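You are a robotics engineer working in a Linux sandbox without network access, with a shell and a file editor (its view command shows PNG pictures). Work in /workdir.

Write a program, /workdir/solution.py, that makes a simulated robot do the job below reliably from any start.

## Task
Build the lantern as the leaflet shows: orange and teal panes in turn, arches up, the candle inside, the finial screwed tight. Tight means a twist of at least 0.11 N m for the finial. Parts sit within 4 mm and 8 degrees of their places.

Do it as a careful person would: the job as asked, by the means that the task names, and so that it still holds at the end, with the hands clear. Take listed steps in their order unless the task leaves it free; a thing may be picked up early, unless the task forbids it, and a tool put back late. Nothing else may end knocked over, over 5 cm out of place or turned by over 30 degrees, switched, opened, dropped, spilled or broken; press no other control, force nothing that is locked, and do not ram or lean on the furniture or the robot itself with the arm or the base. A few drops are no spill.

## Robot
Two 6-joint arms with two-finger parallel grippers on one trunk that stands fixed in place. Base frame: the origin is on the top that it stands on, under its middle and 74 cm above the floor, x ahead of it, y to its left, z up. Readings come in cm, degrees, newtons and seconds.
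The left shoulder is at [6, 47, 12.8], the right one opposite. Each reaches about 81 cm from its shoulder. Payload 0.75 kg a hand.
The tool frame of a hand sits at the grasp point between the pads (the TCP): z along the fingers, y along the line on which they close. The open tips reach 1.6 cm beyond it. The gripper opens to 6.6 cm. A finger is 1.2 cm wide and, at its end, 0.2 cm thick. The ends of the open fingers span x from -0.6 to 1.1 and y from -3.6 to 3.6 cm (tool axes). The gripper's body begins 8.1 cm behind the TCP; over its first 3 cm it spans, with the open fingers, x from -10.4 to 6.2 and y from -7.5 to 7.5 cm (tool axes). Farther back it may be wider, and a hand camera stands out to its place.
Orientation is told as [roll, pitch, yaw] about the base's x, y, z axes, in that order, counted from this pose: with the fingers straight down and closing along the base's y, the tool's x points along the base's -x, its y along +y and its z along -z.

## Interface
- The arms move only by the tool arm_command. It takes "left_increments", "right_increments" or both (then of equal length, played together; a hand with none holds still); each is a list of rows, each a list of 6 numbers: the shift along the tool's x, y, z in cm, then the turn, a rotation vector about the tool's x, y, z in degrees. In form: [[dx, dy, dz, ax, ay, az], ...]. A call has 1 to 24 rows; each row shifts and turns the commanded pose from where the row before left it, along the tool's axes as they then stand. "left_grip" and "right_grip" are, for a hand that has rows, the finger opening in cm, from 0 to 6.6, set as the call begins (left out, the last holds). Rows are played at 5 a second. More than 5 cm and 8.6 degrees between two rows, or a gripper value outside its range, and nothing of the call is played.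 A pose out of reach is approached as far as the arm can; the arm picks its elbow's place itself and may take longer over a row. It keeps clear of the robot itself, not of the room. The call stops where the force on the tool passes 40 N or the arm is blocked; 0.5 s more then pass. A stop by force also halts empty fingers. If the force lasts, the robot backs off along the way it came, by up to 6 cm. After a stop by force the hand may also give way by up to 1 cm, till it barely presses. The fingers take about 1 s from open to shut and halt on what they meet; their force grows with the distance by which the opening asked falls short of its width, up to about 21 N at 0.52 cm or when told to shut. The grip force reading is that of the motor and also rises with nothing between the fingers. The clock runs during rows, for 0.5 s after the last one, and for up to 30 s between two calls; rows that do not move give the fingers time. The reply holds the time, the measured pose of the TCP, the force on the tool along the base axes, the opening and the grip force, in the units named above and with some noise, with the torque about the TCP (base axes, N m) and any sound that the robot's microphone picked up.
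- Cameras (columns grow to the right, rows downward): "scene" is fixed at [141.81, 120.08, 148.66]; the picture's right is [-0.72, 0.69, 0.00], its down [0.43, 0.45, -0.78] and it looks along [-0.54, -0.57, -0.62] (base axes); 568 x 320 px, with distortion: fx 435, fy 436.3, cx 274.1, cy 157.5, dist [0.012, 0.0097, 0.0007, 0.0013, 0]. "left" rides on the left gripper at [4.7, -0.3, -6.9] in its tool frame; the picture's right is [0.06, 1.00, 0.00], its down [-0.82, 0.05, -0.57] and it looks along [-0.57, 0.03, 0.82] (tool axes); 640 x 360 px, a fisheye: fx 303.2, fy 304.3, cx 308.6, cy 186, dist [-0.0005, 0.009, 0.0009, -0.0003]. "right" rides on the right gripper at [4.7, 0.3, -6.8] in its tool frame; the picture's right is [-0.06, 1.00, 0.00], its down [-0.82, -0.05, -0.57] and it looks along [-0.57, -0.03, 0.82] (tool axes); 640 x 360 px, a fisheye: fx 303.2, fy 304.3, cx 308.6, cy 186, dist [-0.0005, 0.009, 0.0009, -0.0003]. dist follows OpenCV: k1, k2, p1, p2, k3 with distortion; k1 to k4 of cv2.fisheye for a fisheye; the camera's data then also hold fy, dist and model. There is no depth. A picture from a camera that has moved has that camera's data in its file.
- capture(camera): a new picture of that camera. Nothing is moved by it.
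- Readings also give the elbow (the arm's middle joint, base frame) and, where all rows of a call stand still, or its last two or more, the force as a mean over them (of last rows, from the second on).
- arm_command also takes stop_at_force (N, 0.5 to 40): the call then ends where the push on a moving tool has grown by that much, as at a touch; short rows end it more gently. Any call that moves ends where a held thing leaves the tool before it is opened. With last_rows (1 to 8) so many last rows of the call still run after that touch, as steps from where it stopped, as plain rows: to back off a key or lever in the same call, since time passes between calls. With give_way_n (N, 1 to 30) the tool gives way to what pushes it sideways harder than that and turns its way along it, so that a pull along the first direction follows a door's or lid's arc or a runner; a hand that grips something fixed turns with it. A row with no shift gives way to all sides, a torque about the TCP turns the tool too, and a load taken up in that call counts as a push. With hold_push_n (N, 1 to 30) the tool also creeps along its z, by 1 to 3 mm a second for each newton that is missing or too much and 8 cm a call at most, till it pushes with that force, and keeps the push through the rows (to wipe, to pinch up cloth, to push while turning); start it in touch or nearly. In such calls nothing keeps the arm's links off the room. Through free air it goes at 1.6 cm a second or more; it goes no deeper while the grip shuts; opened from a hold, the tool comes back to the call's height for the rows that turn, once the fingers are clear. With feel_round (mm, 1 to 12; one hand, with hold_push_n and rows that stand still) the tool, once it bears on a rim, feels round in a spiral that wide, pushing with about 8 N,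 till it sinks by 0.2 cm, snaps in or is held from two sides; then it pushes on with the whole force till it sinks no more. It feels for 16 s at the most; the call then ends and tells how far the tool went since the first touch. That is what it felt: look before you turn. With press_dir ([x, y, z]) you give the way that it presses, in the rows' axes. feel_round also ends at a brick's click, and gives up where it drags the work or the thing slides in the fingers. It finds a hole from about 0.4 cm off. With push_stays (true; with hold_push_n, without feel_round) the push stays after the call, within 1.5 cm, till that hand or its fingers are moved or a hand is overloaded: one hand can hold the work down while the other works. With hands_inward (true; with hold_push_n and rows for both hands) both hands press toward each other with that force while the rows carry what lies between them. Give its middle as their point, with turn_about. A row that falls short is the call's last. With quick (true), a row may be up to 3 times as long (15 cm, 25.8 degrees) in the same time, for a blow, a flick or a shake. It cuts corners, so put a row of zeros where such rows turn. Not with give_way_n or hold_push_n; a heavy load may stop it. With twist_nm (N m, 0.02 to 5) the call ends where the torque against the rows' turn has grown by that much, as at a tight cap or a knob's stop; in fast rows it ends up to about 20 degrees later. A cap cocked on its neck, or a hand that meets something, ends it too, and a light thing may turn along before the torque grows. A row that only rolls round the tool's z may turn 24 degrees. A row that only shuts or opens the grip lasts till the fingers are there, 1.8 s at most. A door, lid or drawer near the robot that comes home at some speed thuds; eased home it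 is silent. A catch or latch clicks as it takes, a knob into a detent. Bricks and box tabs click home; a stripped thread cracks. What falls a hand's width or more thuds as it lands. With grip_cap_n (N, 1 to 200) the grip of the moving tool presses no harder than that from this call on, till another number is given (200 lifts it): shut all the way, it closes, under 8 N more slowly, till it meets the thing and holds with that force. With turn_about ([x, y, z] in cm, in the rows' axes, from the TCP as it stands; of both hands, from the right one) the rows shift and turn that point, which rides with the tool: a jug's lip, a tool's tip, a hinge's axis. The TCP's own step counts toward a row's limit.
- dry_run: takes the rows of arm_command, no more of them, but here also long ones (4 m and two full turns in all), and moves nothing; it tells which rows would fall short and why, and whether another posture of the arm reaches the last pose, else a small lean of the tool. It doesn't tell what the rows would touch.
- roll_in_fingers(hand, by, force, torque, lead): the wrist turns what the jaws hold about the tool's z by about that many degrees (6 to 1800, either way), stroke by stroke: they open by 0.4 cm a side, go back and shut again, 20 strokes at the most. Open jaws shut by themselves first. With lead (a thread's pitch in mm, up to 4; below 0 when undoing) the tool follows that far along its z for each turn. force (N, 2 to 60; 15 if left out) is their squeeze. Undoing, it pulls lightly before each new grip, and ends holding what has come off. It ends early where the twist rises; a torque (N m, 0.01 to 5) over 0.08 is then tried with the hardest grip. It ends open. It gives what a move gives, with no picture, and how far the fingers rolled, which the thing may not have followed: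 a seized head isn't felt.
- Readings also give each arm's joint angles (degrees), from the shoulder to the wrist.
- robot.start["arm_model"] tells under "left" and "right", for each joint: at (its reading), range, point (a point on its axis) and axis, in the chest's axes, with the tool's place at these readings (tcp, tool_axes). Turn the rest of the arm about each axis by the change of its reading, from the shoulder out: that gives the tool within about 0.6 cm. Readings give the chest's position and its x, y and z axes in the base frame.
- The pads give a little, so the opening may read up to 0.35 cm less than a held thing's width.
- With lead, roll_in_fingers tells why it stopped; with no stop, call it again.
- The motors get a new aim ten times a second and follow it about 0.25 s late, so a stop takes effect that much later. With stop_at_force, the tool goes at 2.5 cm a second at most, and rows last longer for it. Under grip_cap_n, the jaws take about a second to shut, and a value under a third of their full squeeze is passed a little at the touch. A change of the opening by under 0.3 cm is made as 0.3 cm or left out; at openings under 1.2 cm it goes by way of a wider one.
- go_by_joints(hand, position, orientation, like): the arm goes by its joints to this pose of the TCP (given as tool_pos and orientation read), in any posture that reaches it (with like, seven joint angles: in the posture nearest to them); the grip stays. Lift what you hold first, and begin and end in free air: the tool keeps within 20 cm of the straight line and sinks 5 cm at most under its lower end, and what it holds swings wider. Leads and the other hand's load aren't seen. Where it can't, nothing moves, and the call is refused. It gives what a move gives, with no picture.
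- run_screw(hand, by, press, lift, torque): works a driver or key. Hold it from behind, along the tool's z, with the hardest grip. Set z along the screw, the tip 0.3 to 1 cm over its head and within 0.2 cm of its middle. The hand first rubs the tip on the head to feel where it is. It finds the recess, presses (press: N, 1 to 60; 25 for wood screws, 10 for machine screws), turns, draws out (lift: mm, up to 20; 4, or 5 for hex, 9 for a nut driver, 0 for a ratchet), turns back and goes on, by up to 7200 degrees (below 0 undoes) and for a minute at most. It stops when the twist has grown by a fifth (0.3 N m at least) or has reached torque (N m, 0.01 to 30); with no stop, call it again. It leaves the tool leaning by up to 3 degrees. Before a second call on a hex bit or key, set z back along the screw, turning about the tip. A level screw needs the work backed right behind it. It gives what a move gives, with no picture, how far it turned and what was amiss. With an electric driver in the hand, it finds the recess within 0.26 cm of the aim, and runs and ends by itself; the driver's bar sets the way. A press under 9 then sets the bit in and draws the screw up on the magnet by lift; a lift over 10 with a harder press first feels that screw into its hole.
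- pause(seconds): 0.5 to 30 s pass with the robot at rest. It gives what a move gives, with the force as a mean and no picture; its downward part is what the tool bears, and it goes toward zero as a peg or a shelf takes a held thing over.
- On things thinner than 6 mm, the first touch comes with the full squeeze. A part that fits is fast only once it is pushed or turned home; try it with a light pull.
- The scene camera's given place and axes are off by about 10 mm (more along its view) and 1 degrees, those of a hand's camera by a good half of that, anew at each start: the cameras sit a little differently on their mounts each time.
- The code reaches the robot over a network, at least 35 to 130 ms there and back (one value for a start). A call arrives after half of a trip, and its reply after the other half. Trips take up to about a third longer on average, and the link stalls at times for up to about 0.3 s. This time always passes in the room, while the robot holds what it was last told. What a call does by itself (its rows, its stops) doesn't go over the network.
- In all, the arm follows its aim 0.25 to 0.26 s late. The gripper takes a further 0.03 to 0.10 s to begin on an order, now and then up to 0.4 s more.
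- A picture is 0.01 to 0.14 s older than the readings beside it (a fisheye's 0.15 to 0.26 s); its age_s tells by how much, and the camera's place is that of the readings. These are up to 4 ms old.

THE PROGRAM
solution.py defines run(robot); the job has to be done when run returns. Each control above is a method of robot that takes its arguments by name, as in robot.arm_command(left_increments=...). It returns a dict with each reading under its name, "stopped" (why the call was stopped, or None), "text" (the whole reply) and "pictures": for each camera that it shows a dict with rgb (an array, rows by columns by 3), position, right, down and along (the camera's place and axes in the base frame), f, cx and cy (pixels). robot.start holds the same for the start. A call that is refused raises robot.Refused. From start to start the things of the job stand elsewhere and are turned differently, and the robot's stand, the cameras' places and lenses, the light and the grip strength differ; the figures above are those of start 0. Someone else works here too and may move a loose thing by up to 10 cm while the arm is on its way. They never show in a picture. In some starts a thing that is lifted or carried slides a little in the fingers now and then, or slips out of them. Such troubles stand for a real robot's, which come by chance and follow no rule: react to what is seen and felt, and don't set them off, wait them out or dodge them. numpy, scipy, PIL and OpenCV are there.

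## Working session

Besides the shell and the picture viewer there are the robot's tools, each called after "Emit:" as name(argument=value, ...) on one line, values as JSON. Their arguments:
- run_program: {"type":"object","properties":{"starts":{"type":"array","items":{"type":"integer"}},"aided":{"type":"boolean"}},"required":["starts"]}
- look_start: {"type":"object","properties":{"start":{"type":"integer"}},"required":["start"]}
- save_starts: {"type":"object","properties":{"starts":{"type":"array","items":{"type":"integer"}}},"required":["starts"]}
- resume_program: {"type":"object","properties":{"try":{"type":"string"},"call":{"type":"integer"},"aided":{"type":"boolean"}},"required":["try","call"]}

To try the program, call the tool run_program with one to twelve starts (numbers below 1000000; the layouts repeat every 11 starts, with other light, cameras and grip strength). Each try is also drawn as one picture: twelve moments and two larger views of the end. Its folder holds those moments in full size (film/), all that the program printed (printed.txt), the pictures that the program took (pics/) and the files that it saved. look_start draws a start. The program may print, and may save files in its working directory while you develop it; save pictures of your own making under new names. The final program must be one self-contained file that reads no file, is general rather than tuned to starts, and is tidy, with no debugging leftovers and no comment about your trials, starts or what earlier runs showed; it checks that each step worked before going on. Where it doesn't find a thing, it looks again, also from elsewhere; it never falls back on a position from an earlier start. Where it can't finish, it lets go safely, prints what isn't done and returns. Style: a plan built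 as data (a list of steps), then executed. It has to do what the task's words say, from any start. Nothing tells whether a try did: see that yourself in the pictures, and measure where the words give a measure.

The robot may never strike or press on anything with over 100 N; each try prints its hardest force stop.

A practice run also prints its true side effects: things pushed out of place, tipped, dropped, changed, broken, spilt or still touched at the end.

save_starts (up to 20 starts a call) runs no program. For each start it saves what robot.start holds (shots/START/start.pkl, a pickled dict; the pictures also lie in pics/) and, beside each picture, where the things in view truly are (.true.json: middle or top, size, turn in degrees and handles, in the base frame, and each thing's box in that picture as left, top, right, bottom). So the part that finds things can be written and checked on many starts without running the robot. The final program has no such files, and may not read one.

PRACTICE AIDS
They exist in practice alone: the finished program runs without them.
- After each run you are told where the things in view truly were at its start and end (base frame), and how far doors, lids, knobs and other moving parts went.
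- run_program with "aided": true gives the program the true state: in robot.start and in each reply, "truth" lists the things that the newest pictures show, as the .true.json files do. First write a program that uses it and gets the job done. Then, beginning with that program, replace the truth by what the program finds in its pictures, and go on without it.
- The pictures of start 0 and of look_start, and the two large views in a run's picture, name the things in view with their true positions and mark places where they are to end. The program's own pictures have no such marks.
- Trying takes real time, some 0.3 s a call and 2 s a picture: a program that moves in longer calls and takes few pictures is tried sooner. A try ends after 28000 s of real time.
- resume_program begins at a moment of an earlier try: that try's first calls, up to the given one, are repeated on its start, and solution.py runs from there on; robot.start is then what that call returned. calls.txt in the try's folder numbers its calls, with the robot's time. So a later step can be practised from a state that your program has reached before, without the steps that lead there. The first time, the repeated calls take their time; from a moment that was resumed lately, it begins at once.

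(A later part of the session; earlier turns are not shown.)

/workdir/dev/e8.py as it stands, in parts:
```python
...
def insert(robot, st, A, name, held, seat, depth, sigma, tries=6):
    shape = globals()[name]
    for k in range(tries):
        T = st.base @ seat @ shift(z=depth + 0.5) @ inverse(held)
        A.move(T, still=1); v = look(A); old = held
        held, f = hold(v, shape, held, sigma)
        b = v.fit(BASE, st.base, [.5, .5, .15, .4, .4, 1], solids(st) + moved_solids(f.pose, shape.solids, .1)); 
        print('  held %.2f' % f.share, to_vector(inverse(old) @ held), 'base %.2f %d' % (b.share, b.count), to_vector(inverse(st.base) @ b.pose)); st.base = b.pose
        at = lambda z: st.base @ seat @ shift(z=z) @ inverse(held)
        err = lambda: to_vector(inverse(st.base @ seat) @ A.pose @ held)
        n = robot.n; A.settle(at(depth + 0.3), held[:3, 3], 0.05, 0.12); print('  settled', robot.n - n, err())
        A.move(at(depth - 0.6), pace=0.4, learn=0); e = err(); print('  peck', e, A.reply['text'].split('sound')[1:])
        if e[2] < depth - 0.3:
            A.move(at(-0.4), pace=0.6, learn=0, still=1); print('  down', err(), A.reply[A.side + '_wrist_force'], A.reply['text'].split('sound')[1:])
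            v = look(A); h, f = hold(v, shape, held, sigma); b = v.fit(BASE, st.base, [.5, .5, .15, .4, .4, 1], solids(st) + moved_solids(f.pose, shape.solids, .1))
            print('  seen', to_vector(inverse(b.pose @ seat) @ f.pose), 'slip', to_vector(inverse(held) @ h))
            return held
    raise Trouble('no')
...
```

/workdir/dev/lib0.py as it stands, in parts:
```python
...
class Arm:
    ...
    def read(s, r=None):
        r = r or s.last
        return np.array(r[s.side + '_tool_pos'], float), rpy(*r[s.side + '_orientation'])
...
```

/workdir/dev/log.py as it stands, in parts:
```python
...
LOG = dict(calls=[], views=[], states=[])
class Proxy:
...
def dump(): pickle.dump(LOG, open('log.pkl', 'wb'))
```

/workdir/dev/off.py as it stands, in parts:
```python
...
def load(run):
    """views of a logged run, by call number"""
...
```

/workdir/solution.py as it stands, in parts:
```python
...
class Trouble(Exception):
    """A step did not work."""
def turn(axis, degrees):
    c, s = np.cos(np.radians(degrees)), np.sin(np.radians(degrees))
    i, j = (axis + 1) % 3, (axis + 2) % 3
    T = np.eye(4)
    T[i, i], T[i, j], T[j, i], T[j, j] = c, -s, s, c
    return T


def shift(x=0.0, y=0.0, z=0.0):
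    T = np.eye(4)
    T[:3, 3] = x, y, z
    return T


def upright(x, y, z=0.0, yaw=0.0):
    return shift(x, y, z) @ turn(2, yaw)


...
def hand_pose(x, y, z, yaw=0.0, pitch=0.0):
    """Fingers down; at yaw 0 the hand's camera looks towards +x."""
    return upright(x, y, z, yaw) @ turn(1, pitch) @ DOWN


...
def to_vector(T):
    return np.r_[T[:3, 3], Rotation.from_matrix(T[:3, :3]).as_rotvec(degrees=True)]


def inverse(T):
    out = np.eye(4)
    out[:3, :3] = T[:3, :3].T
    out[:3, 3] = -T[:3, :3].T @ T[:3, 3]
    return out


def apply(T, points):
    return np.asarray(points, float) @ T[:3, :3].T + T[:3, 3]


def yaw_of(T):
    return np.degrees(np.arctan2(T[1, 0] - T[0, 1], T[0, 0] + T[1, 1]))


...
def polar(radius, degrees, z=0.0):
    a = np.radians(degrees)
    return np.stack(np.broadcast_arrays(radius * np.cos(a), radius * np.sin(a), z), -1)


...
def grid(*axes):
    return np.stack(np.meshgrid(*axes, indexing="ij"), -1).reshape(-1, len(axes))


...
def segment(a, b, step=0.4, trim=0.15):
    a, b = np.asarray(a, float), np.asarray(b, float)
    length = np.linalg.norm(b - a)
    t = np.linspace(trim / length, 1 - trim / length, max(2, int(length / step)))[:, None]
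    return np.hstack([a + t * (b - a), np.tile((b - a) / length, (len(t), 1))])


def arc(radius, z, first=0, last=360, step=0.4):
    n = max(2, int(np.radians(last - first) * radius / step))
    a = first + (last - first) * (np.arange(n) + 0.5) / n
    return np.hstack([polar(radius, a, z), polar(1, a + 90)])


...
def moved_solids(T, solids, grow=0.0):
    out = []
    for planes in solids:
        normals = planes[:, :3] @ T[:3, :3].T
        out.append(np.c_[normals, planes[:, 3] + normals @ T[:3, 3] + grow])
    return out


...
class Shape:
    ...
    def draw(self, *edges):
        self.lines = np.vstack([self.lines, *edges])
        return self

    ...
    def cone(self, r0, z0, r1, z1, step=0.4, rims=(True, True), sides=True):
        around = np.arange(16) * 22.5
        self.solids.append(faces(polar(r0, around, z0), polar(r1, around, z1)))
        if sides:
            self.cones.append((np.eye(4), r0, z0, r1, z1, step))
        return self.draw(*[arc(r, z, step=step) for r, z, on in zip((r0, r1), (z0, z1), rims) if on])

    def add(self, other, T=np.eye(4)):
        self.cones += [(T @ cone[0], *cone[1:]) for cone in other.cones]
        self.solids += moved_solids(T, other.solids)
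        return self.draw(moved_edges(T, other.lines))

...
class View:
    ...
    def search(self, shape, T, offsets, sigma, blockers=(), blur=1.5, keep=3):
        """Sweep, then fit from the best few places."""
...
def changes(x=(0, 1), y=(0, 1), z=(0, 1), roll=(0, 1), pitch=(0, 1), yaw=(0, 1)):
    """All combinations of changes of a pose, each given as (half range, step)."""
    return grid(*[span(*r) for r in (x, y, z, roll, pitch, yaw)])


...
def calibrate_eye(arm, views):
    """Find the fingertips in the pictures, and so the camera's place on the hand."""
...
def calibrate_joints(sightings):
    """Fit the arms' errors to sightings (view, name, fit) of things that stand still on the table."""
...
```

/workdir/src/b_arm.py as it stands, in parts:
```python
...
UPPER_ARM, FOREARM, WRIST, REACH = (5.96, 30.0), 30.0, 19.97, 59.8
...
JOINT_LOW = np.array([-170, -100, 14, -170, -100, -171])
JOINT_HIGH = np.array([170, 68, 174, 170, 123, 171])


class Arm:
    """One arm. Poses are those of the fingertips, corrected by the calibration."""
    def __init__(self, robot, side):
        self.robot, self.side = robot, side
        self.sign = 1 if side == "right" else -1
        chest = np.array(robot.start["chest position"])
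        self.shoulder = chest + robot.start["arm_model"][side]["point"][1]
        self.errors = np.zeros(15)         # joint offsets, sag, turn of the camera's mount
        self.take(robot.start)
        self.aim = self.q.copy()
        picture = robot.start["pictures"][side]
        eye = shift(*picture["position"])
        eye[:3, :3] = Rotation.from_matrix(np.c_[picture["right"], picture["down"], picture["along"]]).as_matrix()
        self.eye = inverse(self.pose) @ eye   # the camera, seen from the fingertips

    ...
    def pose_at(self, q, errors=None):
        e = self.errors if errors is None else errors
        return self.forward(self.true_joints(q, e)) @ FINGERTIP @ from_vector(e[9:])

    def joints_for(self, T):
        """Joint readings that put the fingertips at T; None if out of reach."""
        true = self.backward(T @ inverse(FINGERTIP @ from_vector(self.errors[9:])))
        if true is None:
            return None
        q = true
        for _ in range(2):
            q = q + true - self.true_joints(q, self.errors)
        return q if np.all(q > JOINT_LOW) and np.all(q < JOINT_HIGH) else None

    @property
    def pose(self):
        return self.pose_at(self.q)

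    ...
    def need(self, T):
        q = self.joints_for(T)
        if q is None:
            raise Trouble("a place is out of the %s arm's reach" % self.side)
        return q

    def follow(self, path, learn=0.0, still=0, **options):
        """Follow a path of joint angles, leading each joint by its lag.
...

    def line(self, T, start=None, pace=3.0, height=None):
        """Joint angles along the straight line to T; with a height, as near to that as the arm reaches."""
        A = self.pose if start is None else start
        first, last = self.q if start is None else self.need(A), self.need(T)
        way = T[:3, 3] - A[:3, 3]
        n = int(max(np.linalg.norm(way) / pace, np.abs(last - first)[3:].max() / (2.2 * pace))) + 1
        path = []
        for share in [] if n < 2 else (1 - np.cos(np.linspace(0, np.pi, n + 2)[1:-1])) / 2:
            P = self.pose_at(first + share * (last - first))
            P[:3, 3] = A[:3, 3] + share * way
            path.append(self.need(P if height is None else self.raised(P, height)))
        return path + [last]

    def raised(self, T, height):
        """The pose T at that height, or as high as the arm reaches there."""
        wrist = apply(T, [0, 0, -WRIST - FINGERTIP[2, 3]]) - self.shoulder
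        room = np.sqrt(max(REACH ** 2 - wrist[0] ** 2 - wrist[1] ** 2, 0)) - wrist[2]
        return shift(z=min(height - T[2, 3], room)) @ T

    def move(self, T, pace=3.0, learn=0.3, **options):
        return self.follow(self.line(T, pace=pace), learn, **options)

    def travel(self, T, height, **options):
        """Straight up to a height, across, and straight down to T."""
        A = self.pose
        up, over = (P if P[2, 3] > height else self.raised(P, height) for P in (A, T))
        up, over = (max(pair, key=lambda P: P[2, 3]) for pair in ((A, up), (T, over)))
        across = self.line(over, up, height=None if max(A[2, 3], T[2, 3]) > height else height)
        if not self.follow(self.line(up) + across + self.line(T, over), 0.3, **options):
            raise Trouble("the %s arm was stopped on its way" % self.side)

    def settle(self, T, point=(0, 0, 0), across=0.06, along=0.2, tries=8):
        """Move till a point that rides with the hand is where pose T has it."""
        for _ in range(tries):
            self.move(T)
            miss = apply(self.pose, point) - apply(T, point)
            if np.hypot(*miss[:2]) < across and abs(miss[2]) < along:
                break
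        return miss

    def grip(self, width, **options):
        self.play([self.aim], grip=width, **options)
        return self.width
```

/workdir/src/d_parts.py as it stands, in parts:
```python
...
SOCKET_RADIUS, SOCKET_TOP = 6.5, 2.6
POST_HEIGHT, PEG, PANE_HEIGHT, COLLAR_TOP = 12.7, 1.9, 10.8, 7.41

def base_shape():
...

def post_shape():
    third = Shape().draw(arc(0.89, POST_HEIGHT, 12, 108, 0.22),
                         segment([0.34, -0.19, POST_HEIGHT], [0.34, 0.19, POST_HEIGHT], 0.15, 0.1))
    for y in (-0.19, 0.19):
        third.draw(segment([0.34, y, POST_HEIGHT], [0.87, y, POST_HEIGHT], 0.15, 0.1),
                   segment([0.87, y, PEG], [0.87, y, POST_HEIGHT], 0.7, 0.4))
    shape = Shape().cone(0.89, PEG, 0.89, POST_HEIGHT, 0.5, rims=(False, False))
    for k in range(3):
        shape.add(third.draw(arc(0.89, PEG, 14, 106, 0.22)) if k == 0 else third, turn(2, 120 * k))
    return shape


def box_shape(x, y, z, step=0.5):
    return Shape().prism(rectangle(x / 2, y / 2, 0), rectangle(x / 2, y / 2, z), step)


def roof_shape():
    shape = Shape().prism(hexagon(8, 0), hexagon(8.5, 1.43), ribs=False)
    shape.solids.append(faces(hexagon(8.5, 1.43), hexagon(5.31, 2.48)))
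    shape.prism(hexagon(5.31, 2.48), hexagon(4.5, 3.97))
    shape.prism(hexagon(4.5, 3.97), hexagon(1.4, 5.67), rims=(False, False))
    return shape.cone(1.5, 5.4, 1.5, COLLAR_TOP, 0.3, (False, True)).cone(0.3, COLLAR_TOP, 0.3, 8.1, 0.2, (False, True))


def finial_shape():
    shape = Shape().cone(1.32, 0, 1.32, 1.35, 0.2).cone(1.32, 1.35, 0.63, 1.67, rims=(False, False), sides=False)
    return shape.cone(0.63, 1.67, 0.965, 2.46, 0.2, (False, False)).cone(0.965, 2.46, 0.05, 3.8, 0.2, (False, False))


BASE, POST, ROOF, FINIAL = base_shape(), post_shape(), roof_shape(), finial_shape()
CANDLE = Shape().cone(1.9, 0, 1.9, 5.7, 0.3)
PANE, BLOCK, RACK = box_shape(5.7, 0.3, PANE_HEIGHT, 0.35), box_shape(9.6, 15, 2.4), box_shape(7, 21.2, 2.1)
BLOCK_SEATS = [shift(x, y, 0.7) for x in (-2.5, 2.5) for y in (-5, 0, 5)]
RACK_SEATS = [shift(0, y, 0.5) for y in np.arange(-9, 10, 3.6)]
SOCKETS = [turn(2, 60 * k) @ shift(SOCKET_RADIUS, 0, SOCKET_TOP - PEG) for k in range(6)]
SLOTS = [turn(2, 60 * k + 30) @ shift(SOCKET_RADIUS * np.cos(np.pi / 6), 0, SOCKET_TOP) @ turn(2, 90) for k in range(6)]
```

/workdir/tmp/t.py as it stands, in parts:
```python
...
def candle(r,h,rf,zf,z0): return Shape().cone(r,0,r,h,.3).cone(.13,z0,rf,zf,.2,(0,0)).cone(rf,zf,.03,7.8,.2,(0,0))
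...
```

Emit:
run_program(starts=[0,2,3,5,6,9,10], aided=true)

```text
start 0: the program ran to its end; ended at 42 s after 37 calls; force stops 0; side effects: none; picture: runs/015_start0/film.png
truly, at the start (base frame, cm): lantern base middle [18.3, -3.8, 1.3], turned 104.0 degrees; lantern post middle [28.2, -33.6, 7.1], turned 161.0 degrees; orange pane middle [28.2, 15.8, 5.9], turned -173.0 degrees; lantern post middle [29.9, -28.9, 7.1], turned 161.0 degrees; orange pane middle [27.8, 19.4, 5.9], turned -173.0 degrees; lantern post middle [31.5, -24.1, 7.1], turned 161.0 degrees; orange pane middle [27.4, 23.0, 5.9], turned -173.0 degrees; lantern post middle [23.5, -31.9, 7.1], turned 161.0 degrees; teal pane middle [26.9, 26.5, 5.9], turned -173.0 degrees; lantern post middle [25.2, -27.2, 7.1], turned 161.0 degrees; teal pane middle [26.5, 30.1, 5.9], turned -173.0 degrees; lantern post middle [26.8, -22.5, 7.1], turned 161.0 degrees; teal pane middle [26.0, 33.7, 5.9], turned -173.0 degrees; lantern roof middle [5.7, 22.6, 4.1], turned 88.0 degrees; finial middle [16.6, -33.1, 1.9], turned 88.0 degrees; post block middle [27.5, -28.0, 1.2], turned 71.0 degrees
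truly, at the end (base frame, cm): lantern base middle [18.3, -3.8, 1.3], turned 104.0 degrees; lantern post middle [28.2, -33.6, 7.1], turned 161.0 degrees; orange pane middle [28.2, 15.8, 5.9], turned -173.0 degrees; lantern post middle [29.9, -28.9, 7.1], turned 161.0 degrees; orange pane middle [27.8, 19.4, 5.9], turned -173.0 degrees; lantern post middle [31.5, -24.1, 7.1], turned 161.0 degrees; orange pane middle [27.4, 23.0, 5.9], turned -173.0 degrees; lantern post middle [23.5, -31.9, 7.1], turned 161.0 degrees; teal pane middle [26.9, 26.5, 5.9], turned -173.0 degrees; lantern post middle [25.2, -27.2, 7.1], turned 161.0 degrees; teal pane middle [26.5, 30.1, 5.9], turned -173.0 degrees; lantern post middle [26.8, -22.5, 7.1], turned 161.0 degrees; teal pane middle [26.0, 33.7, 5.9], turned -173.0 degrees; battery candle middle [11.3, -20.9, 3.9], turned 87.0 degrees; lantern roof middle [5.7, 22.6, 4.1], turned 88.0 degrees; finial middle [16.6, -33.1, 1.9], turned 88.0 degrees
left False 21.4 [] None
right True 16.4 ['the right upper arm leant on something, up to 16 N'] None

start 2: the program ran to its end; ended at 42 s after 38 calls; force stops 0; side effects: none; picture: runs/015_start2/film.png
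truly, at the start (base frame, cm): lantern base middle [14.7, -7.2, 1.3], turned 86.0 degrees; lantern post middle [26.0, -33.0, 7.1], turned 151.0 degrees; orange pane middle [24.3, 11.5, 5.9], turned 158.0 degrees; lantern post middle [28.4, -28.7, 7.1], turned 151.0 degrees; orange pane middle [25.7, 14.8, 5.9], turned 158.0 degrees; lantern post middle [30.9, -24.3, 7.1], turned 151.0 degrees; orange pane middle [27.0, 18.1, 5.9], turned 158.0 degrees; lantern post middle [21.6, -30.6, 7.1], turned 151.0 degrees; teal pane middle [28.4, 21.5, 5.9], turned 158.0 degrees; lantern post middle [24.1, -26.2, 7.1], turned 151.0 degrees; teal pane middle [29.7, 24.8, 5.9], turned 158.0 degrees; lantern post middle [26.5, -21.9, 7.1], turned 151.0 degrees; teal pane middle [31.0, 28.2, 5.9], turned 158.0 degrees; battery candle middle [-1.7, -14.9, 3.9], turned 78.0 degrees; lantern roof middle [2.3, 24.1, 4.1], turned 77.0 degrees; finial middle [4.9, -30.7, 1.9], turned 99.0 degrees
truly, at the end (base frame, cm): lantern base middle [14.7, -7.2, 1.3], turned 86.0 degrees; lantern post middle [26.0, -33.0, 7.1], turned 151.0 degrees; orange pane middle [24.3, 11.5, 5.9], turned 158.0 degrees; lantern post middle [28.4, -28.7, 7.1], turned 151.0 degrees; orange pane middle [25.7, 14.8, 5.9], turned 158.0 degrees; lantern post middle [30.9, -24.3, 7.1], turned 151.0 degrees; orange pane middle [27.0, 18.1, 5.9], turned 158.0 degrees; lantern post middle [21.6, -30.6, 7.1], turned 151.0 degrees; teal pane middle [28.4, 21.5, 5.9], turned 158.0 degrees; lantern post middle [24.1, -26.2, 7.1], turned 151.0 degrees; teal pane middle [29.7, 24.8, 5.9], turned 158.0 degrees; lantern post middle [26.5, -21.9, 7.1], turned 151.0 degrees; teal pane middle [31.0, 28.2, 5.9], turned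 158.0 degrees; battery candle middle [-1.7, -14.9, 3.9], turned 78.0 degrees; lantern roof middle [2.3, 24.1, 4.1], turned 77.0 degrees; finial middle [4.9, -30.7, 1.9], turned 99.0 degrees
left False 21.4 [] None
right True 16.6 ['the right upper arm leant on something, up to 47 N'] stopped in row 1 (right hand): the arm was blocked (upper arm on something outside); the commanded pose is now the measured one

start 3: the program ran to its end; ended at 42 s after 38 calls; force stops 0; side effects: none; picture: runs/015_start3/film.png
truly, at the start (base frame, cm): lantern base middle [15.0, 4.0, 1.3], turned -89.0 degrees; lantern post middle [3.9, 28.4, 7.1], turned 17.0 degrees; orange pane middle [4.3, -9.8, 5.9], turned -14.0 degrees; lantern post middle [5.4, 23.6, 7.1], turned 17.0 degrees; orange pane middle [3.4, -13.3, 5.9], turned -14.0 degrees; lantern post middle [6.8, 18.9, 7.1], turned 17.0 degrees; orange pane middle [2.6, -16.8, 5.9], turned -14.0 degrees; lantern post middle [8.7, 29.9, 7.1], turned 17.0 degrees; teal pane middle [1.7, -20.2, 5.9], turned -14.0 degrees; lantern post middle [10.1, 25.1, 7.1], turned 17.0 degrees; teal pane middle [0.8, -23.7, 5.9], turned -14.0 degrees; lantern post middle [11.6, 20.3, 7.1], turned 17.0 degrees; teal pane middle [-0.1, -27.2, 5.9], turned -14.0 degrees; battery candle middle [26.6, 23.1, 3.9], turned -78.0 degrees; lantern roof middle [30.1, -23.0, 4.1], turned -69.0 degrees; finial middle [33.1, 26.1, 1.9], turned -107.0 degrees
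truly, at the end (base frame, cm): lantern base middle [15.0, 4.0, 1.3], turned -89.0 degrees; lantern post middle [3.9, 28.4, 7.1], turned 17.0 degrees; orange pane middle [4.3, -9.8, 5.9], turned -14.0 degrees; lantern post middle [5.4, 23.6, 7.1], turned 17.0 degrees; orange pane middle [3.4, -13.3, 5.9], turned -14.0 degrees; lantern post middle [6.8, 18.9, 7.1], turned 17.0 degrees; orange pane middle [2.6, -16.8, 5.9], turned -14.0 degrees; lantern post middle [8.7, 29.9, 7.1], turned 17.0 degrees; teal pane middle [1.7, -20.2, 5.9], turned -14.0 degrees; lantern post middle [10.1, 25.1, 7.1], turned 17.0 degrees; teal pane middle [0.8, -23.7, 5.9], turned -14.0 degrees; lantern post middle [11.6, 20.3, 7.1], turned 17.0 degrees; teal pane middle [-0.1, -27.2, 5.9], turned -14.0 degrees; battery candle middle [26.6, 23.1, 3.9], turned -78.0 degrees; lantern roof middle [30.1, -23.0, 4.1], turned -69.0 degrees; finial middle [33.1, 26.1, 1.9], turned -107.0 degrees
left True 16.6 ['the left upper arm leant on something, up to 47 N'] stopped in row 1 (left hand): the arm was blocked (upper arm on something outside); the commanded pose is now the measured one
right False 21.4 [] None

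start 5: the program ran to its end; ended at 45 s after 38 calls; force stops 0; side effects: none; picture: runs/015_start5/film.png
truly, at the start (base frame, cm): lantern base middle [17.7, 3.1, 1.3], turned -123.0 degrees; lantern post middle [2.1, 32.4, 7.1], turned -6.0 degrees; orange pane middle [4.8, -15.0, 5.9], turned -12.0 degrees; lantern post middle [1.6, 27.4, 7.1], turned -6.0 degrees; orange pane middle [4.1, -18.6, 5.9], turned -12.0 degrees; lantern post middle [1.1, 22.4, 7.1], turned -6.0 degrees; orange pane middle [3.3, -22.1, 5.9], turned -12.0 degrees; lantern post middle [7.1, 31.9, 7.1], turned -6.0 degrees; teal pane middle [2.6, -25.6, 5.9], turned -12.0 degrees; lantern post middle [6.6, 26.9, 7.1], turned -6.0 degrees; teal pane middle [1.8, -29.1, 5.9], turned -12.0 degrees; lantern post middle [6.1, 21.9, 7.1], turned -6.0 degrees; teal pane middle [1.1, -32.6, 5.9], turned -12.0 degrees; battery candle middle [30.8, 23.3, 3.9], turned -96.0 degrees; lantern roof middle [23.0, -20.0, 4.1], turned -82.0 degrees; finial middle [13.6, 33.4, 1.9], turned -66.0 degrees
truly, at the end (base frame, cm): lantern base middle [17.7, 3.1, 1.3], turned -123.0 degrees; lantern post middle [2.1, 32.4, 7.1], turned -6.0 degrees; orange pane middle [4.8, -15.0, 5.9], turned -12.0 degrees; lantern post middle [1.6, 27.4, 7.1], turned -6.0 degrees; orange pane middle [4.1, -18.6, 5.9], turned -12.0 degrees; lantern post middle [1.1, 22.4, 7.1], turned -6.0 degrees; orange pane middle [3.3, -22.1, 5.9], turned -12.0 degrees; lantern post middle [7.1, 31.9, 7.1], turned -6.0 degrees; teal pane middle [2.6, -25.6, 5.9], turned -12.0 degrees; lantern post middle [6.6, 26.9, 7.1], turned -6.0 degrees; teal pane middle [1.8, -29.1, 5.9], turned -12.0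 degrees; lantern post middle [6.1, 21.9, 7.1], turned -6.0 degrees; teal pane middle [1.1, -32.6, 5.9], turned -12.0 degrees; battery candle middle [30.8, 23.3, 3.9], turned -96.0 degrees; lantern roof middle [23.0, -20.0, 4.1], turned -82.0 degrees; finial middle [13.6, 33.4, 1.9], turned -66.0 degrees
left True 16.5 ['the left upper arm leant on something, up to 47 N'] stopped in row 1 (left hand): the arm was blocked (upper arm on something outside); the commanded pose is now the measured one
right False 21.2 [] None

start 6: the program ran to its end; ended at 42 s after 38 calls; force stops 0; side effects: none; picture: runs/015_start6/film.png
truly, at the start (base frame, cm): lantern base middle [15.9, -3.9, 1.3], turned 75.0 degrees; lantern post middle [23.1, -33.7, 7.1], turned 164.0 degrees; orange pane middle [19.7, 10.2, 5.9], turned 179.0 degrees; lantern post middle [24.5, -28.8, 7.1], turned 164.0 degrees; orange pane middle [19.8, 13.8, 5.9], turned 179.0 degrees; lantern post middle [25.8, -24.0, 7.1], turned 164.0 degrees; orange pane middle [19.8, 17.4, 5.9], turned 179.0 degrees; lantern post middle [18.3, -32.3, 7.1], turned 164.0 degrees; teal pane middle [19.9, 21.0, 5.9], turned 179.0 degrees; lantern post middle [19.7, -27.5, 7.1], turned 164.0 degrees; teal pane middle [19.9, 24.6, 5.9], turned 179.0 degrees; lantern post middle [21.0, -22.7, 7.1], turned 164.0 degrees; teal pane middle [20.0, 28.2, 5.9], turned 179.0 degrees; battery candle middle [11.0, -25.3, 3.9], turned 58.0 degrees; lantern roof middle [5.4, 21.7, 4.1], turned 93.0 degrees; pane rack middle [19.9, 19.2, 1.1], turned 89.0 degrees
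truly, at the end (base frame, cm): lantern base middle [15.9, -3.9, 1.3], turned 75.0 degrees; lantern post middle [23.1, -33.7, 7.1], turned 164.0 degrees; orange pane middle [19.7, 10.2, 5.9], turned 179.0 degrees; lantern post middle [24.5, -28.8, 7.1], turned 164.0 degrees; orange pane middle [19.8, 13.8, 5.9], turned 179.0 degrees; lantern post middle [25.8, -24.0, 7.1], turned 164.0 degrees; orange pane middle [19.8, 17.4, 5.9], turned 179.0 degrees; lantern post middle [18.3, -32.3, 7.1], turned 164.0 degrees; teal pane middle [19.9, 21.0, 5.9], turned 179.0 degrees; lantern post middle [19.7, -27.5, 7.1], turned 164.0 degrees; teal pane middle [19.9, 24.6, 5.9], turned 179.0 degrees; lantern post middle [21.0, -22.7, 7.1], turned 164.0 degrees; teal pane middle [20.0, 28.2, 5.9], turned 179.0 degrees; battery candle middle [11.0, -25.3, 3.9], turned 58.0 degrees; lantern roof middle [5.4, 21.7, 4.1], turned 93.0 degrees; finial middle [1.5, -27.3, 1.9], turned 85.0 degrees
left False 21.4 [] None
right True 16.8 ['the right upper arm leant on something, up to 34 N'] None

start 9: the program ran to its end; ended at 42 s after 38 calls; force stops 0; side effects: none; picture: runs/015_start9/film.png
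truly, at the start (base frame, cm): lantern base middle [15.0, -5.7, 1.3], turned 92.0 degrees; lantern post middle [25.4, -36.9, 7.1], turned -149.0 degrees; orange pane middle [22.1, 10.9, 5.9], turned 161.0 degrees; lantern post middle [22.8, -32.6, 7.1], turned -149.0 degrees; orange pane middle [23.3, 14.3, 5.9], turned 161.0 degrees; lantern post middle [20.3, -28.3, 7.1], turned -149.0 degrees; orange pane middle [24.5, 17.7, 5.9], turned 161.0 degrees; lantern post middle [21.1, -39.5, 7.1], turned -149.0 degrees; teal pane middle [25.6, 21.1, 5.9], turned 161.0 degrees; lantern post middle [18.5, -35.2, 7.1], turned -149.0 degrees; teal pane middle [26.8, 24.5, 5.9], turned 161.0 degrees; lantern post middle [16.0, -30.9, 7.1], turned -149.0 degrees; teal pane middle [28.0, 27.9, 5.9], turned 161.0 degrees; battery candle middle [7.4, -24.5, 3.9], turned 98.0 degrees; lantern roof middle [7.7, 15.3, 4.1], turned 94.0 degrees; finial middle [2.2, -33.6, 1.9], turned 126.0 degrees
truly, at the end (base frame, cm): lantern base middle [15.0, -5.7, 1.3], turned 92.0 degrees; lantern post middle [25.4, -36.9, 7.1], turned -149.0 degrees; orange pane middle [22.1, 10.9, 5.9], turned 161.0 degrees; lantern post middle [22.8, -32.6, 7.1], turned -149.0 degrees; orange pane middle [23.3, 14.3, 5.9], turned 161.0 degrees; lantern post middle [20.3, -28.3, 7.1], turned -149.0 degrees; orange pane middle [24.5, 17.7, 5.9], turned 161.0 degrees; lantern post middle [21.1, -39.5, 7.1], turned -149.0 degrees; teal pane middle [25.6, 21.1, 5.9], turned 161.0 degrees; lantern post middle [18.5, -35.2, 7.1], turned -149.0 degrees; teal pane middle [26.8, 24.5, 5.9], turned 161.0 degrees; lantern post middle [16.0, -30.9, 7.1], turned -149.0 degrees; teal pane middle [28.0, 27.9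, 5.9], turned 161.0 degrees; battery candle middle [7.4, -24.5, 3.9], turned 98.0 degrees; lantern roof middle [7.7, 15.3, 4.1], turned 94.0 degrees; finial middle [2.2, -33.6, 1.9], turned 126.0 degrees
left False 21.2 [] None
right True 16.8 ['the right upper arm leant on something, up to 45 N'] stopped in row 1 (right hand): the arm was blocked (upper arm on something outside); the commanded pose is now the measured one

start 10: the program ran to its end; ended at 42 s after 38 calls; force stops 0; side effects: none; picture: runs/015_start10/film.png
truly, at the start (base frame, cm): lantern base middle [19.6, -4.1, 1.3], turned 71.0 degrees; lantern post middle [23.3, -34.6, 7.1], turned 143.0 degrees; orange pane middle [23.6, 11.7, 5.9], turned 167.0 degrees; lantern post middle [26.3, -30.6, 7.1], turned 143.0 degrees; orange pane middle [24.4, 15.2, 5.9], turned 167.0 degrees; lantern post middle [29.3, -26.6, 7.1], turned 143.0 degrees; orange pane middle [25.2, 18.8, 5.9], turned 167.0 degrees; lantern post middle [19.3, -31.6, 7.1], turned 143.0 degrees; teal pane middle [26.0, 22.3, 5.9], turned 167.0 degrees; lantern post middle [22.3, -27.6, 7.1], turned 143.0 degrees; teal pane middle [26.9, 25.8, 5.9], turned 167.0 degrees; lantern post middle [25.3, -23.6, 7.1], turned 143.0 degrees; teal pane middle [27.7, 29.3, 5.9], turned 167.0 degrees; battery candle middle [4.7, -21.3, 3.9], turned 83.0 degrees; lantern roof middle [3.0, 21.2, 4.1], turned 87.0 degrees; finial middle [12.9, -33.4, 1.9], turned 98.0 degrees
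truly, at the end (base frame, cm): lantern base middle [19.6, -4.1, 1.3], turned 71.0 degrees; lantern post middle [23.3, -34.6, 7.1], turned 143.0 degrees; orange pane middle [23.6, 11.7, 5.9], turned 167.0 degrees; lantern post middle [26.3, -30.6, 7.1], turned 143.0 degrees; orange pane middle [24.4, 15.2, 5.9], turned 167.0 degrees; lantern post middle [29.3, -26.6, 7.1], turned 143.0 degrees; orange pane middle [25.2, 18.8, 5.9], turned 167.0 degrees; lantern post middle [19.3, -31.6, 7.1], turned 143.0 degrees; teal pane middle [26.0, 22.3, 5.9], turned 167.0 degrees; lantern post middle [22.3, -27.6, 7.1], turned 143.0 degrees; teal pane middle [26.9, 25.8, 5.9], turned 167.0 degrees; lantern post middle [25.3, -23.6, 7.1], turned 143.0 degrees; teal pane middle [27.7, 29.3, 5.9], turned 167.0 degrees; battery candle middle [4.7, -21.3, 3.9], turned 83.0 degrees; lantern roof middle [3.0, 21.2, 4.1], turned 87.0 degrees; finial middle [12.9, -33.4, 1.9], turned 98.0 degrees
left False 21.4 [] None
right True 16.5 ['the right upper arm leant on something, up to 25 N'] None
```

```bash
cd /workdir
python3 - <<'E'
s=open('src/b_arm.py').read()
s=s.replace("""        self.errors = np.zeros(15) ""","""        self.room = ROOM_BY_WALL           # how far the upper arm may lean out sideways
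        self.errors = np.zeros(15) """)
s=s.replace("JOINT_HIGH = np.array([170, 68, 174, 170, 123, 171])\n","JOINT_HIGH = np.array([170, 68, 174, 170, 123, 171])\nROOM_BY_WALL, ROOM_IN_THE_OPEN = 15.4, 22.0\n")
s=s.replace("""        return q if np.all(q > JOINT_LOW) and np.all(q < JOINT_HIGH) else None
""","""        return q if np.all(q > JOINT_LOW) and np.all(q < JOINT_HIGH) and self.lean(q) < self.room else None

    @staticmethod
    def lean(q):
        \"\"\"How far the top of the upper arm stands out sideways behind the shoulder.\"\"\"
        waist, lift = np.radians(q[:2])
        return -UPPER_ARM[1] * np.sin(lift) * np.sin(waist) + 3.5 * abs(np.cos(waist))
""")
i=s.index('    def line(self'); j=s.index('    def raised')
s=s[:i]+'''    def line(self, T, start=None, pace=3.0, height=None):
        """Joint angles along the straight line to T; with a height, along an arc at that height or above."""
        A = self.pose if start is None else start
        first, last = self.q if start is None else self.need(A), self.need(T)
        way = T[:3, 3] - A[:3, 3]
        n = int(max(np.linalg.norm(way) / pace, np.abs(last - first)[[0, 3, 4, 5]].max() / (2.2 * pace))) + 1
        path = []
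        for share in [] if n < 2 else (1 - np.cos(np.linspace(0, np.pi, n + 2)[1:-1])) / 2:
            P, point = self.pose_at(first + share * (last - first)), A[:3, 3] + share * way
            if height is None:
                P[:3, 3] = point
            else:
                P = self.raised(P, max(height, point[2]))
            path.append(self.need(P))
        return path + [last]

'''+s[j:]
i=s.index('    def travel'); j=s.index('    def settle')
s=s[:i]+'''    def travel(self, T, height, **options):
        """Straight up to a height, across, and straight down to T."""
        up, over = (max(P, self.raised(P, height), key=lambda Q: Q[2, 3]) for P in (self.pose, T))
        path = self.line(up) + self.line(over, up, height=height) + self.line(T, over)
        if not self.follow(path, 0.3, **options):
            raise Trouble("the %s arm was stopped on its way" % self.side)

'''+s[j:]
open('src/b_arm.py','w').write(s)

s=open('src/d_parts.py').read()
i=s.index('def post_shape'); j=s.index('def box_shape')
s=s[:i]+'''def post_shape():
    third = Shape().draw(arc(0.875, POST_HEIGHT, 16, 104, 0.22), arc(0.9, PEG, 16, 104, 0.15),
                         segment([0.335, -0.2, POST_HEIGHT], [0.335, 0.2, POST_HEIGHT], 0.13, 0.08))
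    for y in (-0.2, 0.2):
        third.draw(segment([0.335, y, POST_HEIGHT], [0.875, y, POST_HEIGHT], 0.13, 0.1),
                   segment([0.875, y, PEG], [0.875, y, POST_HEIGHT], 0.7, 0.4))
    shape = Shape().cone(0.9, PEG, 0.9, POST_HEIGHT, 0.5, (False, False))
    for k in range(3):
        shape.add(third, turn(2, 120 * k))
    return shape


def candle_shape():
    shape = Shape().cone(1.89, 0, 1.89, 5.65, 0.3, (True, False)).cone(1.89, 5.65, 1.73, 5.8, 0.3, (False, True), False)
    return shape.cone(0.13, 5.9, 0.46, 6.62, 0.2, (False, False)).cone(0.46, 6.62, 0.03, 7.8, 0.2, (False, False))


'''+s[j:]
s=s.replace('''BASE, POST, ROOF, FINIAL = base_shape(), post_shape(), roof_shape(), finial_shape()
CANDLE = Shape().cone(1.9, 0, 1.9, 5.7, 0.3)
''','''BASE, POST, CANDLE, ROOF, FINIAL = base_shape(), post_shape(), candle_shape(), roof_shape(), finial_shape()
MAST = Shape().cone(5.5, 0, 5.5, 3).cone(4, 3, 4, 10).cone(2.3, 10, 2.3, 70)
''').replace('12.7, 1.9, 10.8','12.7, 1.8, 10.8')
s=s.replace("SOCKETS = [turn(2, 60 * k) @ shift(SOCKET_RADIUS, 0, SOCKET_TOP - PEG) for k in range(6)]","SOCKETS = [turn(2, 60 * k) @ upright(SOCKET_RADIUS, 0, SOCKET_TOP - PEG, 60) for k in range(6)]")
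open('src/d_parts.py','w').write(s)
E
cat > src/g_things.py <<'E'
# ----------------------------------------------------------------------------
# The things on the table, and how a hand keeps clear of them
# ----------------------------------------------------------------------------


class Thing:
    """A thing that stands on the table, with the parts that stand in it."""

    def __init__(self, name, body, symmetry, parts=(), pose=None):
        self.name, self.body, self.symmetry, self.pose = name, body, symmetry, pose
        self.parts = dict(parts)           # key: (shape, seat)

    def shape(self):
        whole = Shape().add(self.body)
        for shape, seat in self.parts.values():
            whole.add(shape, seat)
        return whole

    def solids(self, grow=0.0, body=True, without=()):
        own = [(self.body, np.eye(4))] * body + [part for key, part in self.parts.items() if key not in without]
        return [] if self.pose is None else [s for shape, seat in own
                                             for s in moved_solids(self.pose @ seat, shape.solids, grow)]


def hand_points(width):
    """Points on the outside of the fingers and on the underside of the gripper's body."""
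    depth = np.arange(0.0, 9.7, 1.2)
    across = width / 2 + 0.2 + 0.51 * depth + 2.0 * (depth > 4.6)
    fingers = [np.c_[x * (0.55 + 0.36 * depth), y * np.minimum(across, 7.5), -depth] for x in (-1, 0, 1) for y in (-1, 1)]
    body = grid(np.linspace(-10.6, 6, 9), np.linspace(-7.5, 7.5, 9), [-9.7])
    return np.vstack(fingers + [body[(np.abs(body[:, 0]) < 3) | (np.abs(body[:, 1]) < 4)]])


class Obstacles:
    def __init__(self, solids):
        self.planes = np.vstack(solids)
        self.starts = np.cumsum([0] + [len(s) for s in solids[:-1]])

    def gaps(self, points):
        """How far each point is from the nearest solid."""
        return np.maximum.reduceat(points @ self.planes[:, :3].T - self.planes[:, 3], self.starts, 1).min(1)


def awkwardness(arm, T, heights, points, obstacles):
    """How unfit the pose T is for the arm, when the hand has to rise from it by these heights."""
    cost = 0.0
    for height in heights:
        q = arm.joints_for(shift(z=height) @ T)
        if q is None or arm.lean(q) > arm.room - 0.7 or q[2] < 24 or q[4] > JOINT_HIGH[4] - 6:
            return np.inf
        cost = max(cost, (q[5] / 110) ** 2 + (max(abs(q[5]) - 150, 0) / 6) ** 2 + (max(50 - q[2], 0) / 12) ** 2)
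    gaps = obstacles.gaps(apply(T, points))
    return cost + 4 * np.sum(np.sort(np.maximum(1.2 - gaps, 0))[-3:] ** 2) + 40 * (gaps.min() < 0)


E
cat > src/h_builder.py <<'E'
# ----------------------------------------------------------------------------
# The builder: fetching parts and putting them in
# ----------------------------------------------------------------------------

TALLEST = 13.5                             # the tops of the posts


def note(*words):
    print(*words)


class Builder:
    def __init__(self, robot):
        self.robot = robot
        self.arms = [Arm(robot, "left"), Arm(robot, "right")]
        self.base = Thing("base", BASE, 60)
        self.block = Thing("post block", BLOCK, 360, enumerate((POST, seat) for seat in BLOCK_SEATS))
        self.rack = Thing("pane rack", RACK, 180, enumerate((PANE, seat) for seat in RACK_SEATS))
        self.candle, self.roof, self.finial = Thing("candle", CANDLE, 0), Thing("roof", ROOF, 60), Thing("finial", FINIAL, 0)
        self.things = [self.base, self.block, self.rack, self.candle, self.roof, self.finial,
                       Thing("mast", MAST, 0, pose=np.eye(4))]
        self.headroom = TALLEST + 2        # where an empty hand clears everything

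    def look(self, arm):
        return View(self.robot.capture(camera=arm.side)["pictures"][arm.side], arm)

    def solids(self, but=None, key=None, grow=0.0):
        """The solids of everything on the table, but for one thing or one of its parts."""
        return [s for thing in self.things if thing is not but or key is not None
                for s in thing.solids(grow, without=[key] * (thing is but))]

    def arm_for(self, thing):
        """The arm on that thing's side; the other one makes room."""
        arm, other = self.arms if thing.pose[1, 3] > 0 else self.arms[::-1]
        if abs(other.pose[1, 3]) < 26:
            self.park(other)
        return arm

    def park(self, arm):
        arm.travel(hand_pose(24, -29 * arm.sign, 22, 20 * arm.sign), self.headroom)

    def refit(self, view, thing, sigma=(1, 1, 0.2, 0.4, 0.4, 3)):
        fit = view.search(thing.shape(), thing.pose, changes((0.8, 0.2), (0.8, 0.2)), sigma, self.solids(thing, grow=0.1), keep=1)
        note("  refit", thing.name, round(fit.share, 2), fit.count, to_vector(inverse(thing.pose) @ fit.pose))
        thing.pose = fit.pose
        return fit

    def choose_grasp(self, arm, thing, key, kind, seats):
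        """The best way (in the part's frame) to hold a part for taking it and for putting it on one of the seats."""
        part = thing.pose if key is None else thing.pose @ thing.parts[key][1]
        points, obstacles = hand_points(kind.opening), Obstacles(self.solids(thing, key))
        rise = np.array([0, 0.5, 1]) * (TALLEST + 1 - part[2, 3])
        best = (np.inf, None, None)
        for pitch in kind.pitches:
            for yaw in kind.yaws:
                grasp = hand_pose(0, 0, kind.grip_height, yaw, pitch)
                cost = (pitch / 8) ** 2
                if cost < best[0]:
                    cost += awkwardness(arm, part @ grasp, rise, points, obstacles)
                for seat in seats if cost < best[0] else ():
                    total = cost + awkwardness(arm, self.base.pose @ seat @ grasp, (0, kind.depth + 1), points, obstacles)
                    best = min(best, (total, grasp, seat), key=lambda b: b[0])
                    if total == best[0]:
                        why = pitch, yaw
        if best[1] is None:
            raise Trouble("no way to reach the %s" % kind.name)
        note("  grasp", round(best[0], 2), why)
        return best[1:]

    def fetch(self, arm, thing, key, kind, seats):
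        """Take a part. Gives its pose in the hand and the seat that suits the grasp."""
        grasp, seat = self.choose_grasp(arm, thing, key, kind, seats)
        own = np.eye(4) if key is None else thing.parts[key][1]
        arm.travel(shift(z=kind.height - kind.grip_height + 1.5) @ thing.pose @ own @ grasp, self.headroom,
                   still=1, grip=kind.opening)
        view = self.look(arm)
        self.refit(view, thing)
        part = thing.pose @ own
        if key is not None:
            fit = view.fit(kind.shape, part, [0.1, 0.1, 0.05, 1, 1, 4], self.solids(thing, key, 0.05))
            note("  part", round(fit.share, 2), fit.count, to_vector(inverse(part) @ fit.pose))
            part = fit.pose
        arm.move(shift(z=0.6) @ part @ grasp, pace=1.5)
        arm.settle(part @ grasp, across=0.1, tries=3)
        arm.grip(0)
        note("  width", arm.width, to_vector(inverse(part @ grasp) @ arm.pose))
        if key is None:
            thing.pose = None
        else:
            del thing.parts[key]
        return inverse(arm.pose) @ part, seat


class Kind:
    """How one kind of part is held and put in."""

    def __init__(self, name, shape, height, grip_height, opening, depth, yaws, pitches):
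        self.name, self.shape, self.height, self.grip_height = name, shape, height, grip_height
        self.opening, self.depth, self.yaws, self.pitches = opening, depth, yaws, pitches


ANY_YAW, ANY_PITCH = range(0, 360, 15), (0, 5, -5, 10, -10, 15, -15, 20, -20, 25, 30)
CANDLE_KIND = Kind("candle", CANDLE, 7.8, 3.6, 5.6, 1.47, ANY_YAW, ANY_PITCH)
POST_KIND = Kind("post", POST, POST_HEIGHT, 9.7, 3.4, PEG, ANY_YAW, ANY_PITCH)
PANE_KIND = Kind("pane", PANE, PANE_HEIGHT, 7.2, 1.4, PANE_HEIGHT, (0, 180), ANY_PITCH)
ROOF_KIND = Kind("roof", ROOF, 8.1, 5.9, 5.0, 1.5, ANY_YAW, ANY_PITCH)
FINIAL_KIND = Kind("finial", FINIAL, 3.8, 0.4, 4.6, 0.7, ANY_YAW, ANY_PITCH)


E
cat >> dev/log.py <<'E'
class _P(pickle.Pickler):
    def persistent_id(s, o):
        if isinstance(o, Proxy): return 'robot'
        if isinstance(o, Shape) or isinstance(o, type) and o.__module__ == Proxy.__module__:
            for n, g in globals().items():
                if g is o: return n
class _U(pickle.Unpickler):
    def persistent_load(s, n): return s.robot if n == 'robot' else globals()[n]
def _plain(o, memo):
    if isinstance(o, (Arm, Thing, Builder)):
        if id(o) not in memo:
            memo[id(o)] = d = {'__cls': type(o).__name__}; d.update({k: _plain(v, memo) for k, v in o.__dict__.items()})
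        return memo[id(o)]
    if isinstance(o, Proxy): return '__robot'
    if isinstance(o, (Shape, Kind)): return '__g' + [n for n, g in globals().items() if g is o][0]
    if isinstance(o, (list, tuple)): return type(o)(_plain(x, memo) for x in o)
    if isinstance(o, dict): return {k: _plain(v, memo) for k, v in o.items() if k != 'pictures'}
    if isinstance(o, View): return None
    return o
def _rich(o, memo, robot):
    if isinstance(o, dict) and '__cls' in o:
        if id(o) not in memo:
            c = globals()[o['__cls']]; memo[id(o)] = x = c.__new__(c); x.__dict__.update({k: _rich(v, memo, robot) for k, v in o.items() if k != '__cls'})
        return memo[id(o)]
    if isinstance(o, str) and o == '__robot': return robot
    if isinstance(o, str) and o.startswith('__g'): return globals()[o[3:]]
    if isinstance(o, (list, tuple)): return type(o)(_rich(x, memo, robot) for x in o)
    if isinstance(o, dict): return {k: _rich(v, memo, robot) for k, v in o.items()}
    return o
def save(b, tag):
    LOG['states'].append((b.robot.n, tag, pickle.dumps(_plain(b, {})))); print('== state', b.robot.n, tag, 't=%.0f' % b.arms[0].reply['time'])
def restore(robot, run, n):
    import glob
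    S = pickle.load(open(glob.glob('/workdir/runs/%03d_*/log.pkl' % run)[0], 'rb'))['states']; robot.n = n
    return _rich(pickle.loads([s for s in S if s[0] == n][-1][2]), {}, robot)
def truth(b, name, near=99):
    return [(t['centre'], t['yaw'], t['tilt'], t['foot_top_z']) for t in b.robot.last.get('truth', []) if name in t['name'] and abs(t['centre'][1]) < near]
def extra(arm): return [l for l in arm.reply['text'].split('\n') if not l.startswith(('left_', 'right_', 'time', 'chest', 'left joints', 'right joints'))]
def run(robot):
    robot = Proxy(robot)
    try: main(robot)
    except Exception: print(traceback.format_exc()[-900:])
    finally: dump()
E
python3 - <<'E'
s=open('/workdir/dev/log.py').read()
i=s.index('class _P('); j=s.index('def _plain')
open('/workdir/dev/log.py','w').write(s[:i]+s[j:])
E
cat > dev/e10.py <<'E'
def hold(v, shape, held, sigma, blockers=()):
    f = v.fit(shape, v.hand @ held, sigma, blockers)
    return inverse(v.hand) @ f.pose, f
def insert(b, A, kind, held, seat, sigma, tries=5):
    shape, depth, base = kind.shape, kind.depth, b.base
    at = lambda z: base.pose @ seat @ shift(z=z) @ inverse(held)
    err = lambda: to_vector(inverse(base.pose @ seat) @ A.pose @ held)
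    A.travel(at(depth + 0.8), TALLEST + 1 + kind.grip_height, still=1)
    for k in range(tries):
        v = b.look(A); old = held
        held, f = hold(v, shape, held, sigma)
        g = v.fit(BASE, base.pose, [.5, .5, .15, .4, .4, 1], base.solids(.05, False) + moved_solids(f.pose, shape.solids, .1))
        print('  held %.2f' % f.share, to_vector(inverse(old) @ held), 'base %.2f %d' % (g.share, g.count), to_vector(inverse(base.pose) @ g.pose)); base.pose = g.pose
        n = b.robot.n; A.settle(at(depth + 0.3), held[:3, 3], 0.05, 0.12, 5); print('  settled', b.robot.n - n, err())
        A.move(at(depth - 0.6), pace=0.4, learn=0); e = err(); print('  peck', e, extra(A))
        if e[2] < depth - 0.3:
            A.move(at(-0.6), pace=0.6, learn=0, still=1); print('  down', err(), A.reply[A.side + '_wrist_force'], extra(A))
            v = b.look(A); h, f = hold(v, shape, held, sigma); g = v.fit(BASE, base.pose, [.5, .5, .15, .4, .4, 1], base.solids(.05, False) + moved_solids(f.pose, shape.solids, .1))
            print('  seen', to_vector(inverse(g.pose @ seat) @ f.pose), 'slip', to_vector(inverse(held) @ h))
            return held
        A.move(at(depth + .5), still=1)
    raise Trouble('no')
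def main(robot):
    b = Builder(robot); L, R = b.arms; R.room = ROOM_IN_THE_OPEN
    base = upright(19.5, 3.9, 0, -113); S = []
    b.block.pose, b.rack.pose, b.candle.pose = upright(8.3, 25.5, 0, -7), upright(1.55, -19.25, 0, -7), upright(20, 26.4)
    b.roof.pose, b.finial.pose = upright(21.1, -26.2, 0, -100), upright(30.4, 29.4)
    for A in (L, R): calibrate_eye(A, [View(robot.start['pictures'][A.side], A)])
    for A in (L, R): b.park(A)
    for A in (R, L):
        s = A.sign
        for yaw, d, z in [(0, 4, 14), (70, 2, 7), (140, 4, 14), (140, 2, 7), (70, 5, 15), (0, 2, 7)]:
            c = base[:3, 3] - polar(d, yaw * s)
            A.travel(hand_pose(c[0], c[1], z, yaw * s), 7, still=1); v = b.look(A)
            f = v.search(BASE, base, changes((2, .25), (2, .25), (1, .5), yaw=(4, 2)), [2, 2, 2, 4, 4, 4], blur=2.5, keep=1); S.append((v, 'base', f))
        if A is R: b.park(A)
    P, r = calibrate_joints(S); base = P['base']
    A = L; yaw = -60
    G = hand_pose(0, 0, 1.2, yaw - yaw_of(base))
    A.travel(base @ shift(z=2) @ G, 7, grip=6); A.settle(base @ shift(z=2) @ G); A.move(base @ G, pace=1); print(A.grip(0))
    goal = upright(17, -1.0, 0, -103)
    A.move(goal @ G, pace=1, learn=0)
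    for k in range(3): A.move(goal @ G, learn=0.7); print(to_vector(A.pose @ inverse(G)))
    b.base.pose = A.pose @ inverse(G); A.aim = A.q.copy(); A.grip(6.2)
    A.move(shift(z=8) @ A.pose, still=1); b.refit(b.look(A), b.base, [1, 1, 1, 2, 2, 4])
    save(b, 'base')
    seats = [upright(0, 0, .8, y) for y in range(0, 360, 30)]
    held, seat = b.fetch(A, b.candle, None, CANDLE_KIND, seats)
    insert(b, A, CANDLE_KIND, held, seat, [.2, .2, .1, 1, 1, .01]); A.grip(5); b.base.parts['candle'] = CANDLE, seat
    save(b, 'candle')
    far = lambda T: -np.linalg.norm(T[:2, 3] - A.shoulder[:2])
    for k in sorted(range(6), key=lambda k: far(b.base.pose @ SOCKETS[k])):
        i = min(b.block.parts, key=lambda i: far(b.block.pose @ BLOCK_SEATS[i]))
        held, seat = b.fetch(A, b.block, i, POST_KIND, [SOCKETS[k] @ turn(2, 120 * j) for j in range(3)])
        insert(b, A, POST_KIND, held, seat, [.3, .3, .3, 2, 2, 5]); A.grip(3.4); b.base.parts['post', k] = POST, seat
        A.move(shift(z=5) @ A.pose, still=1); v = b.look(A); f = v.fit(POST, b.base.pose @ seat, [.1, .1, .1, 2, 2, 5]); print('  after', f.share, to_vector(inverse(b.base.pose @ seat) @ f.pose))
        save(b, 'post%d' % k)
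    print(truth(b, 'post', 10))
E
cat src/*.py dev/log.py dev/e10.py > solution.py; python3 -c "import solution"
```

```text
(no output)
```

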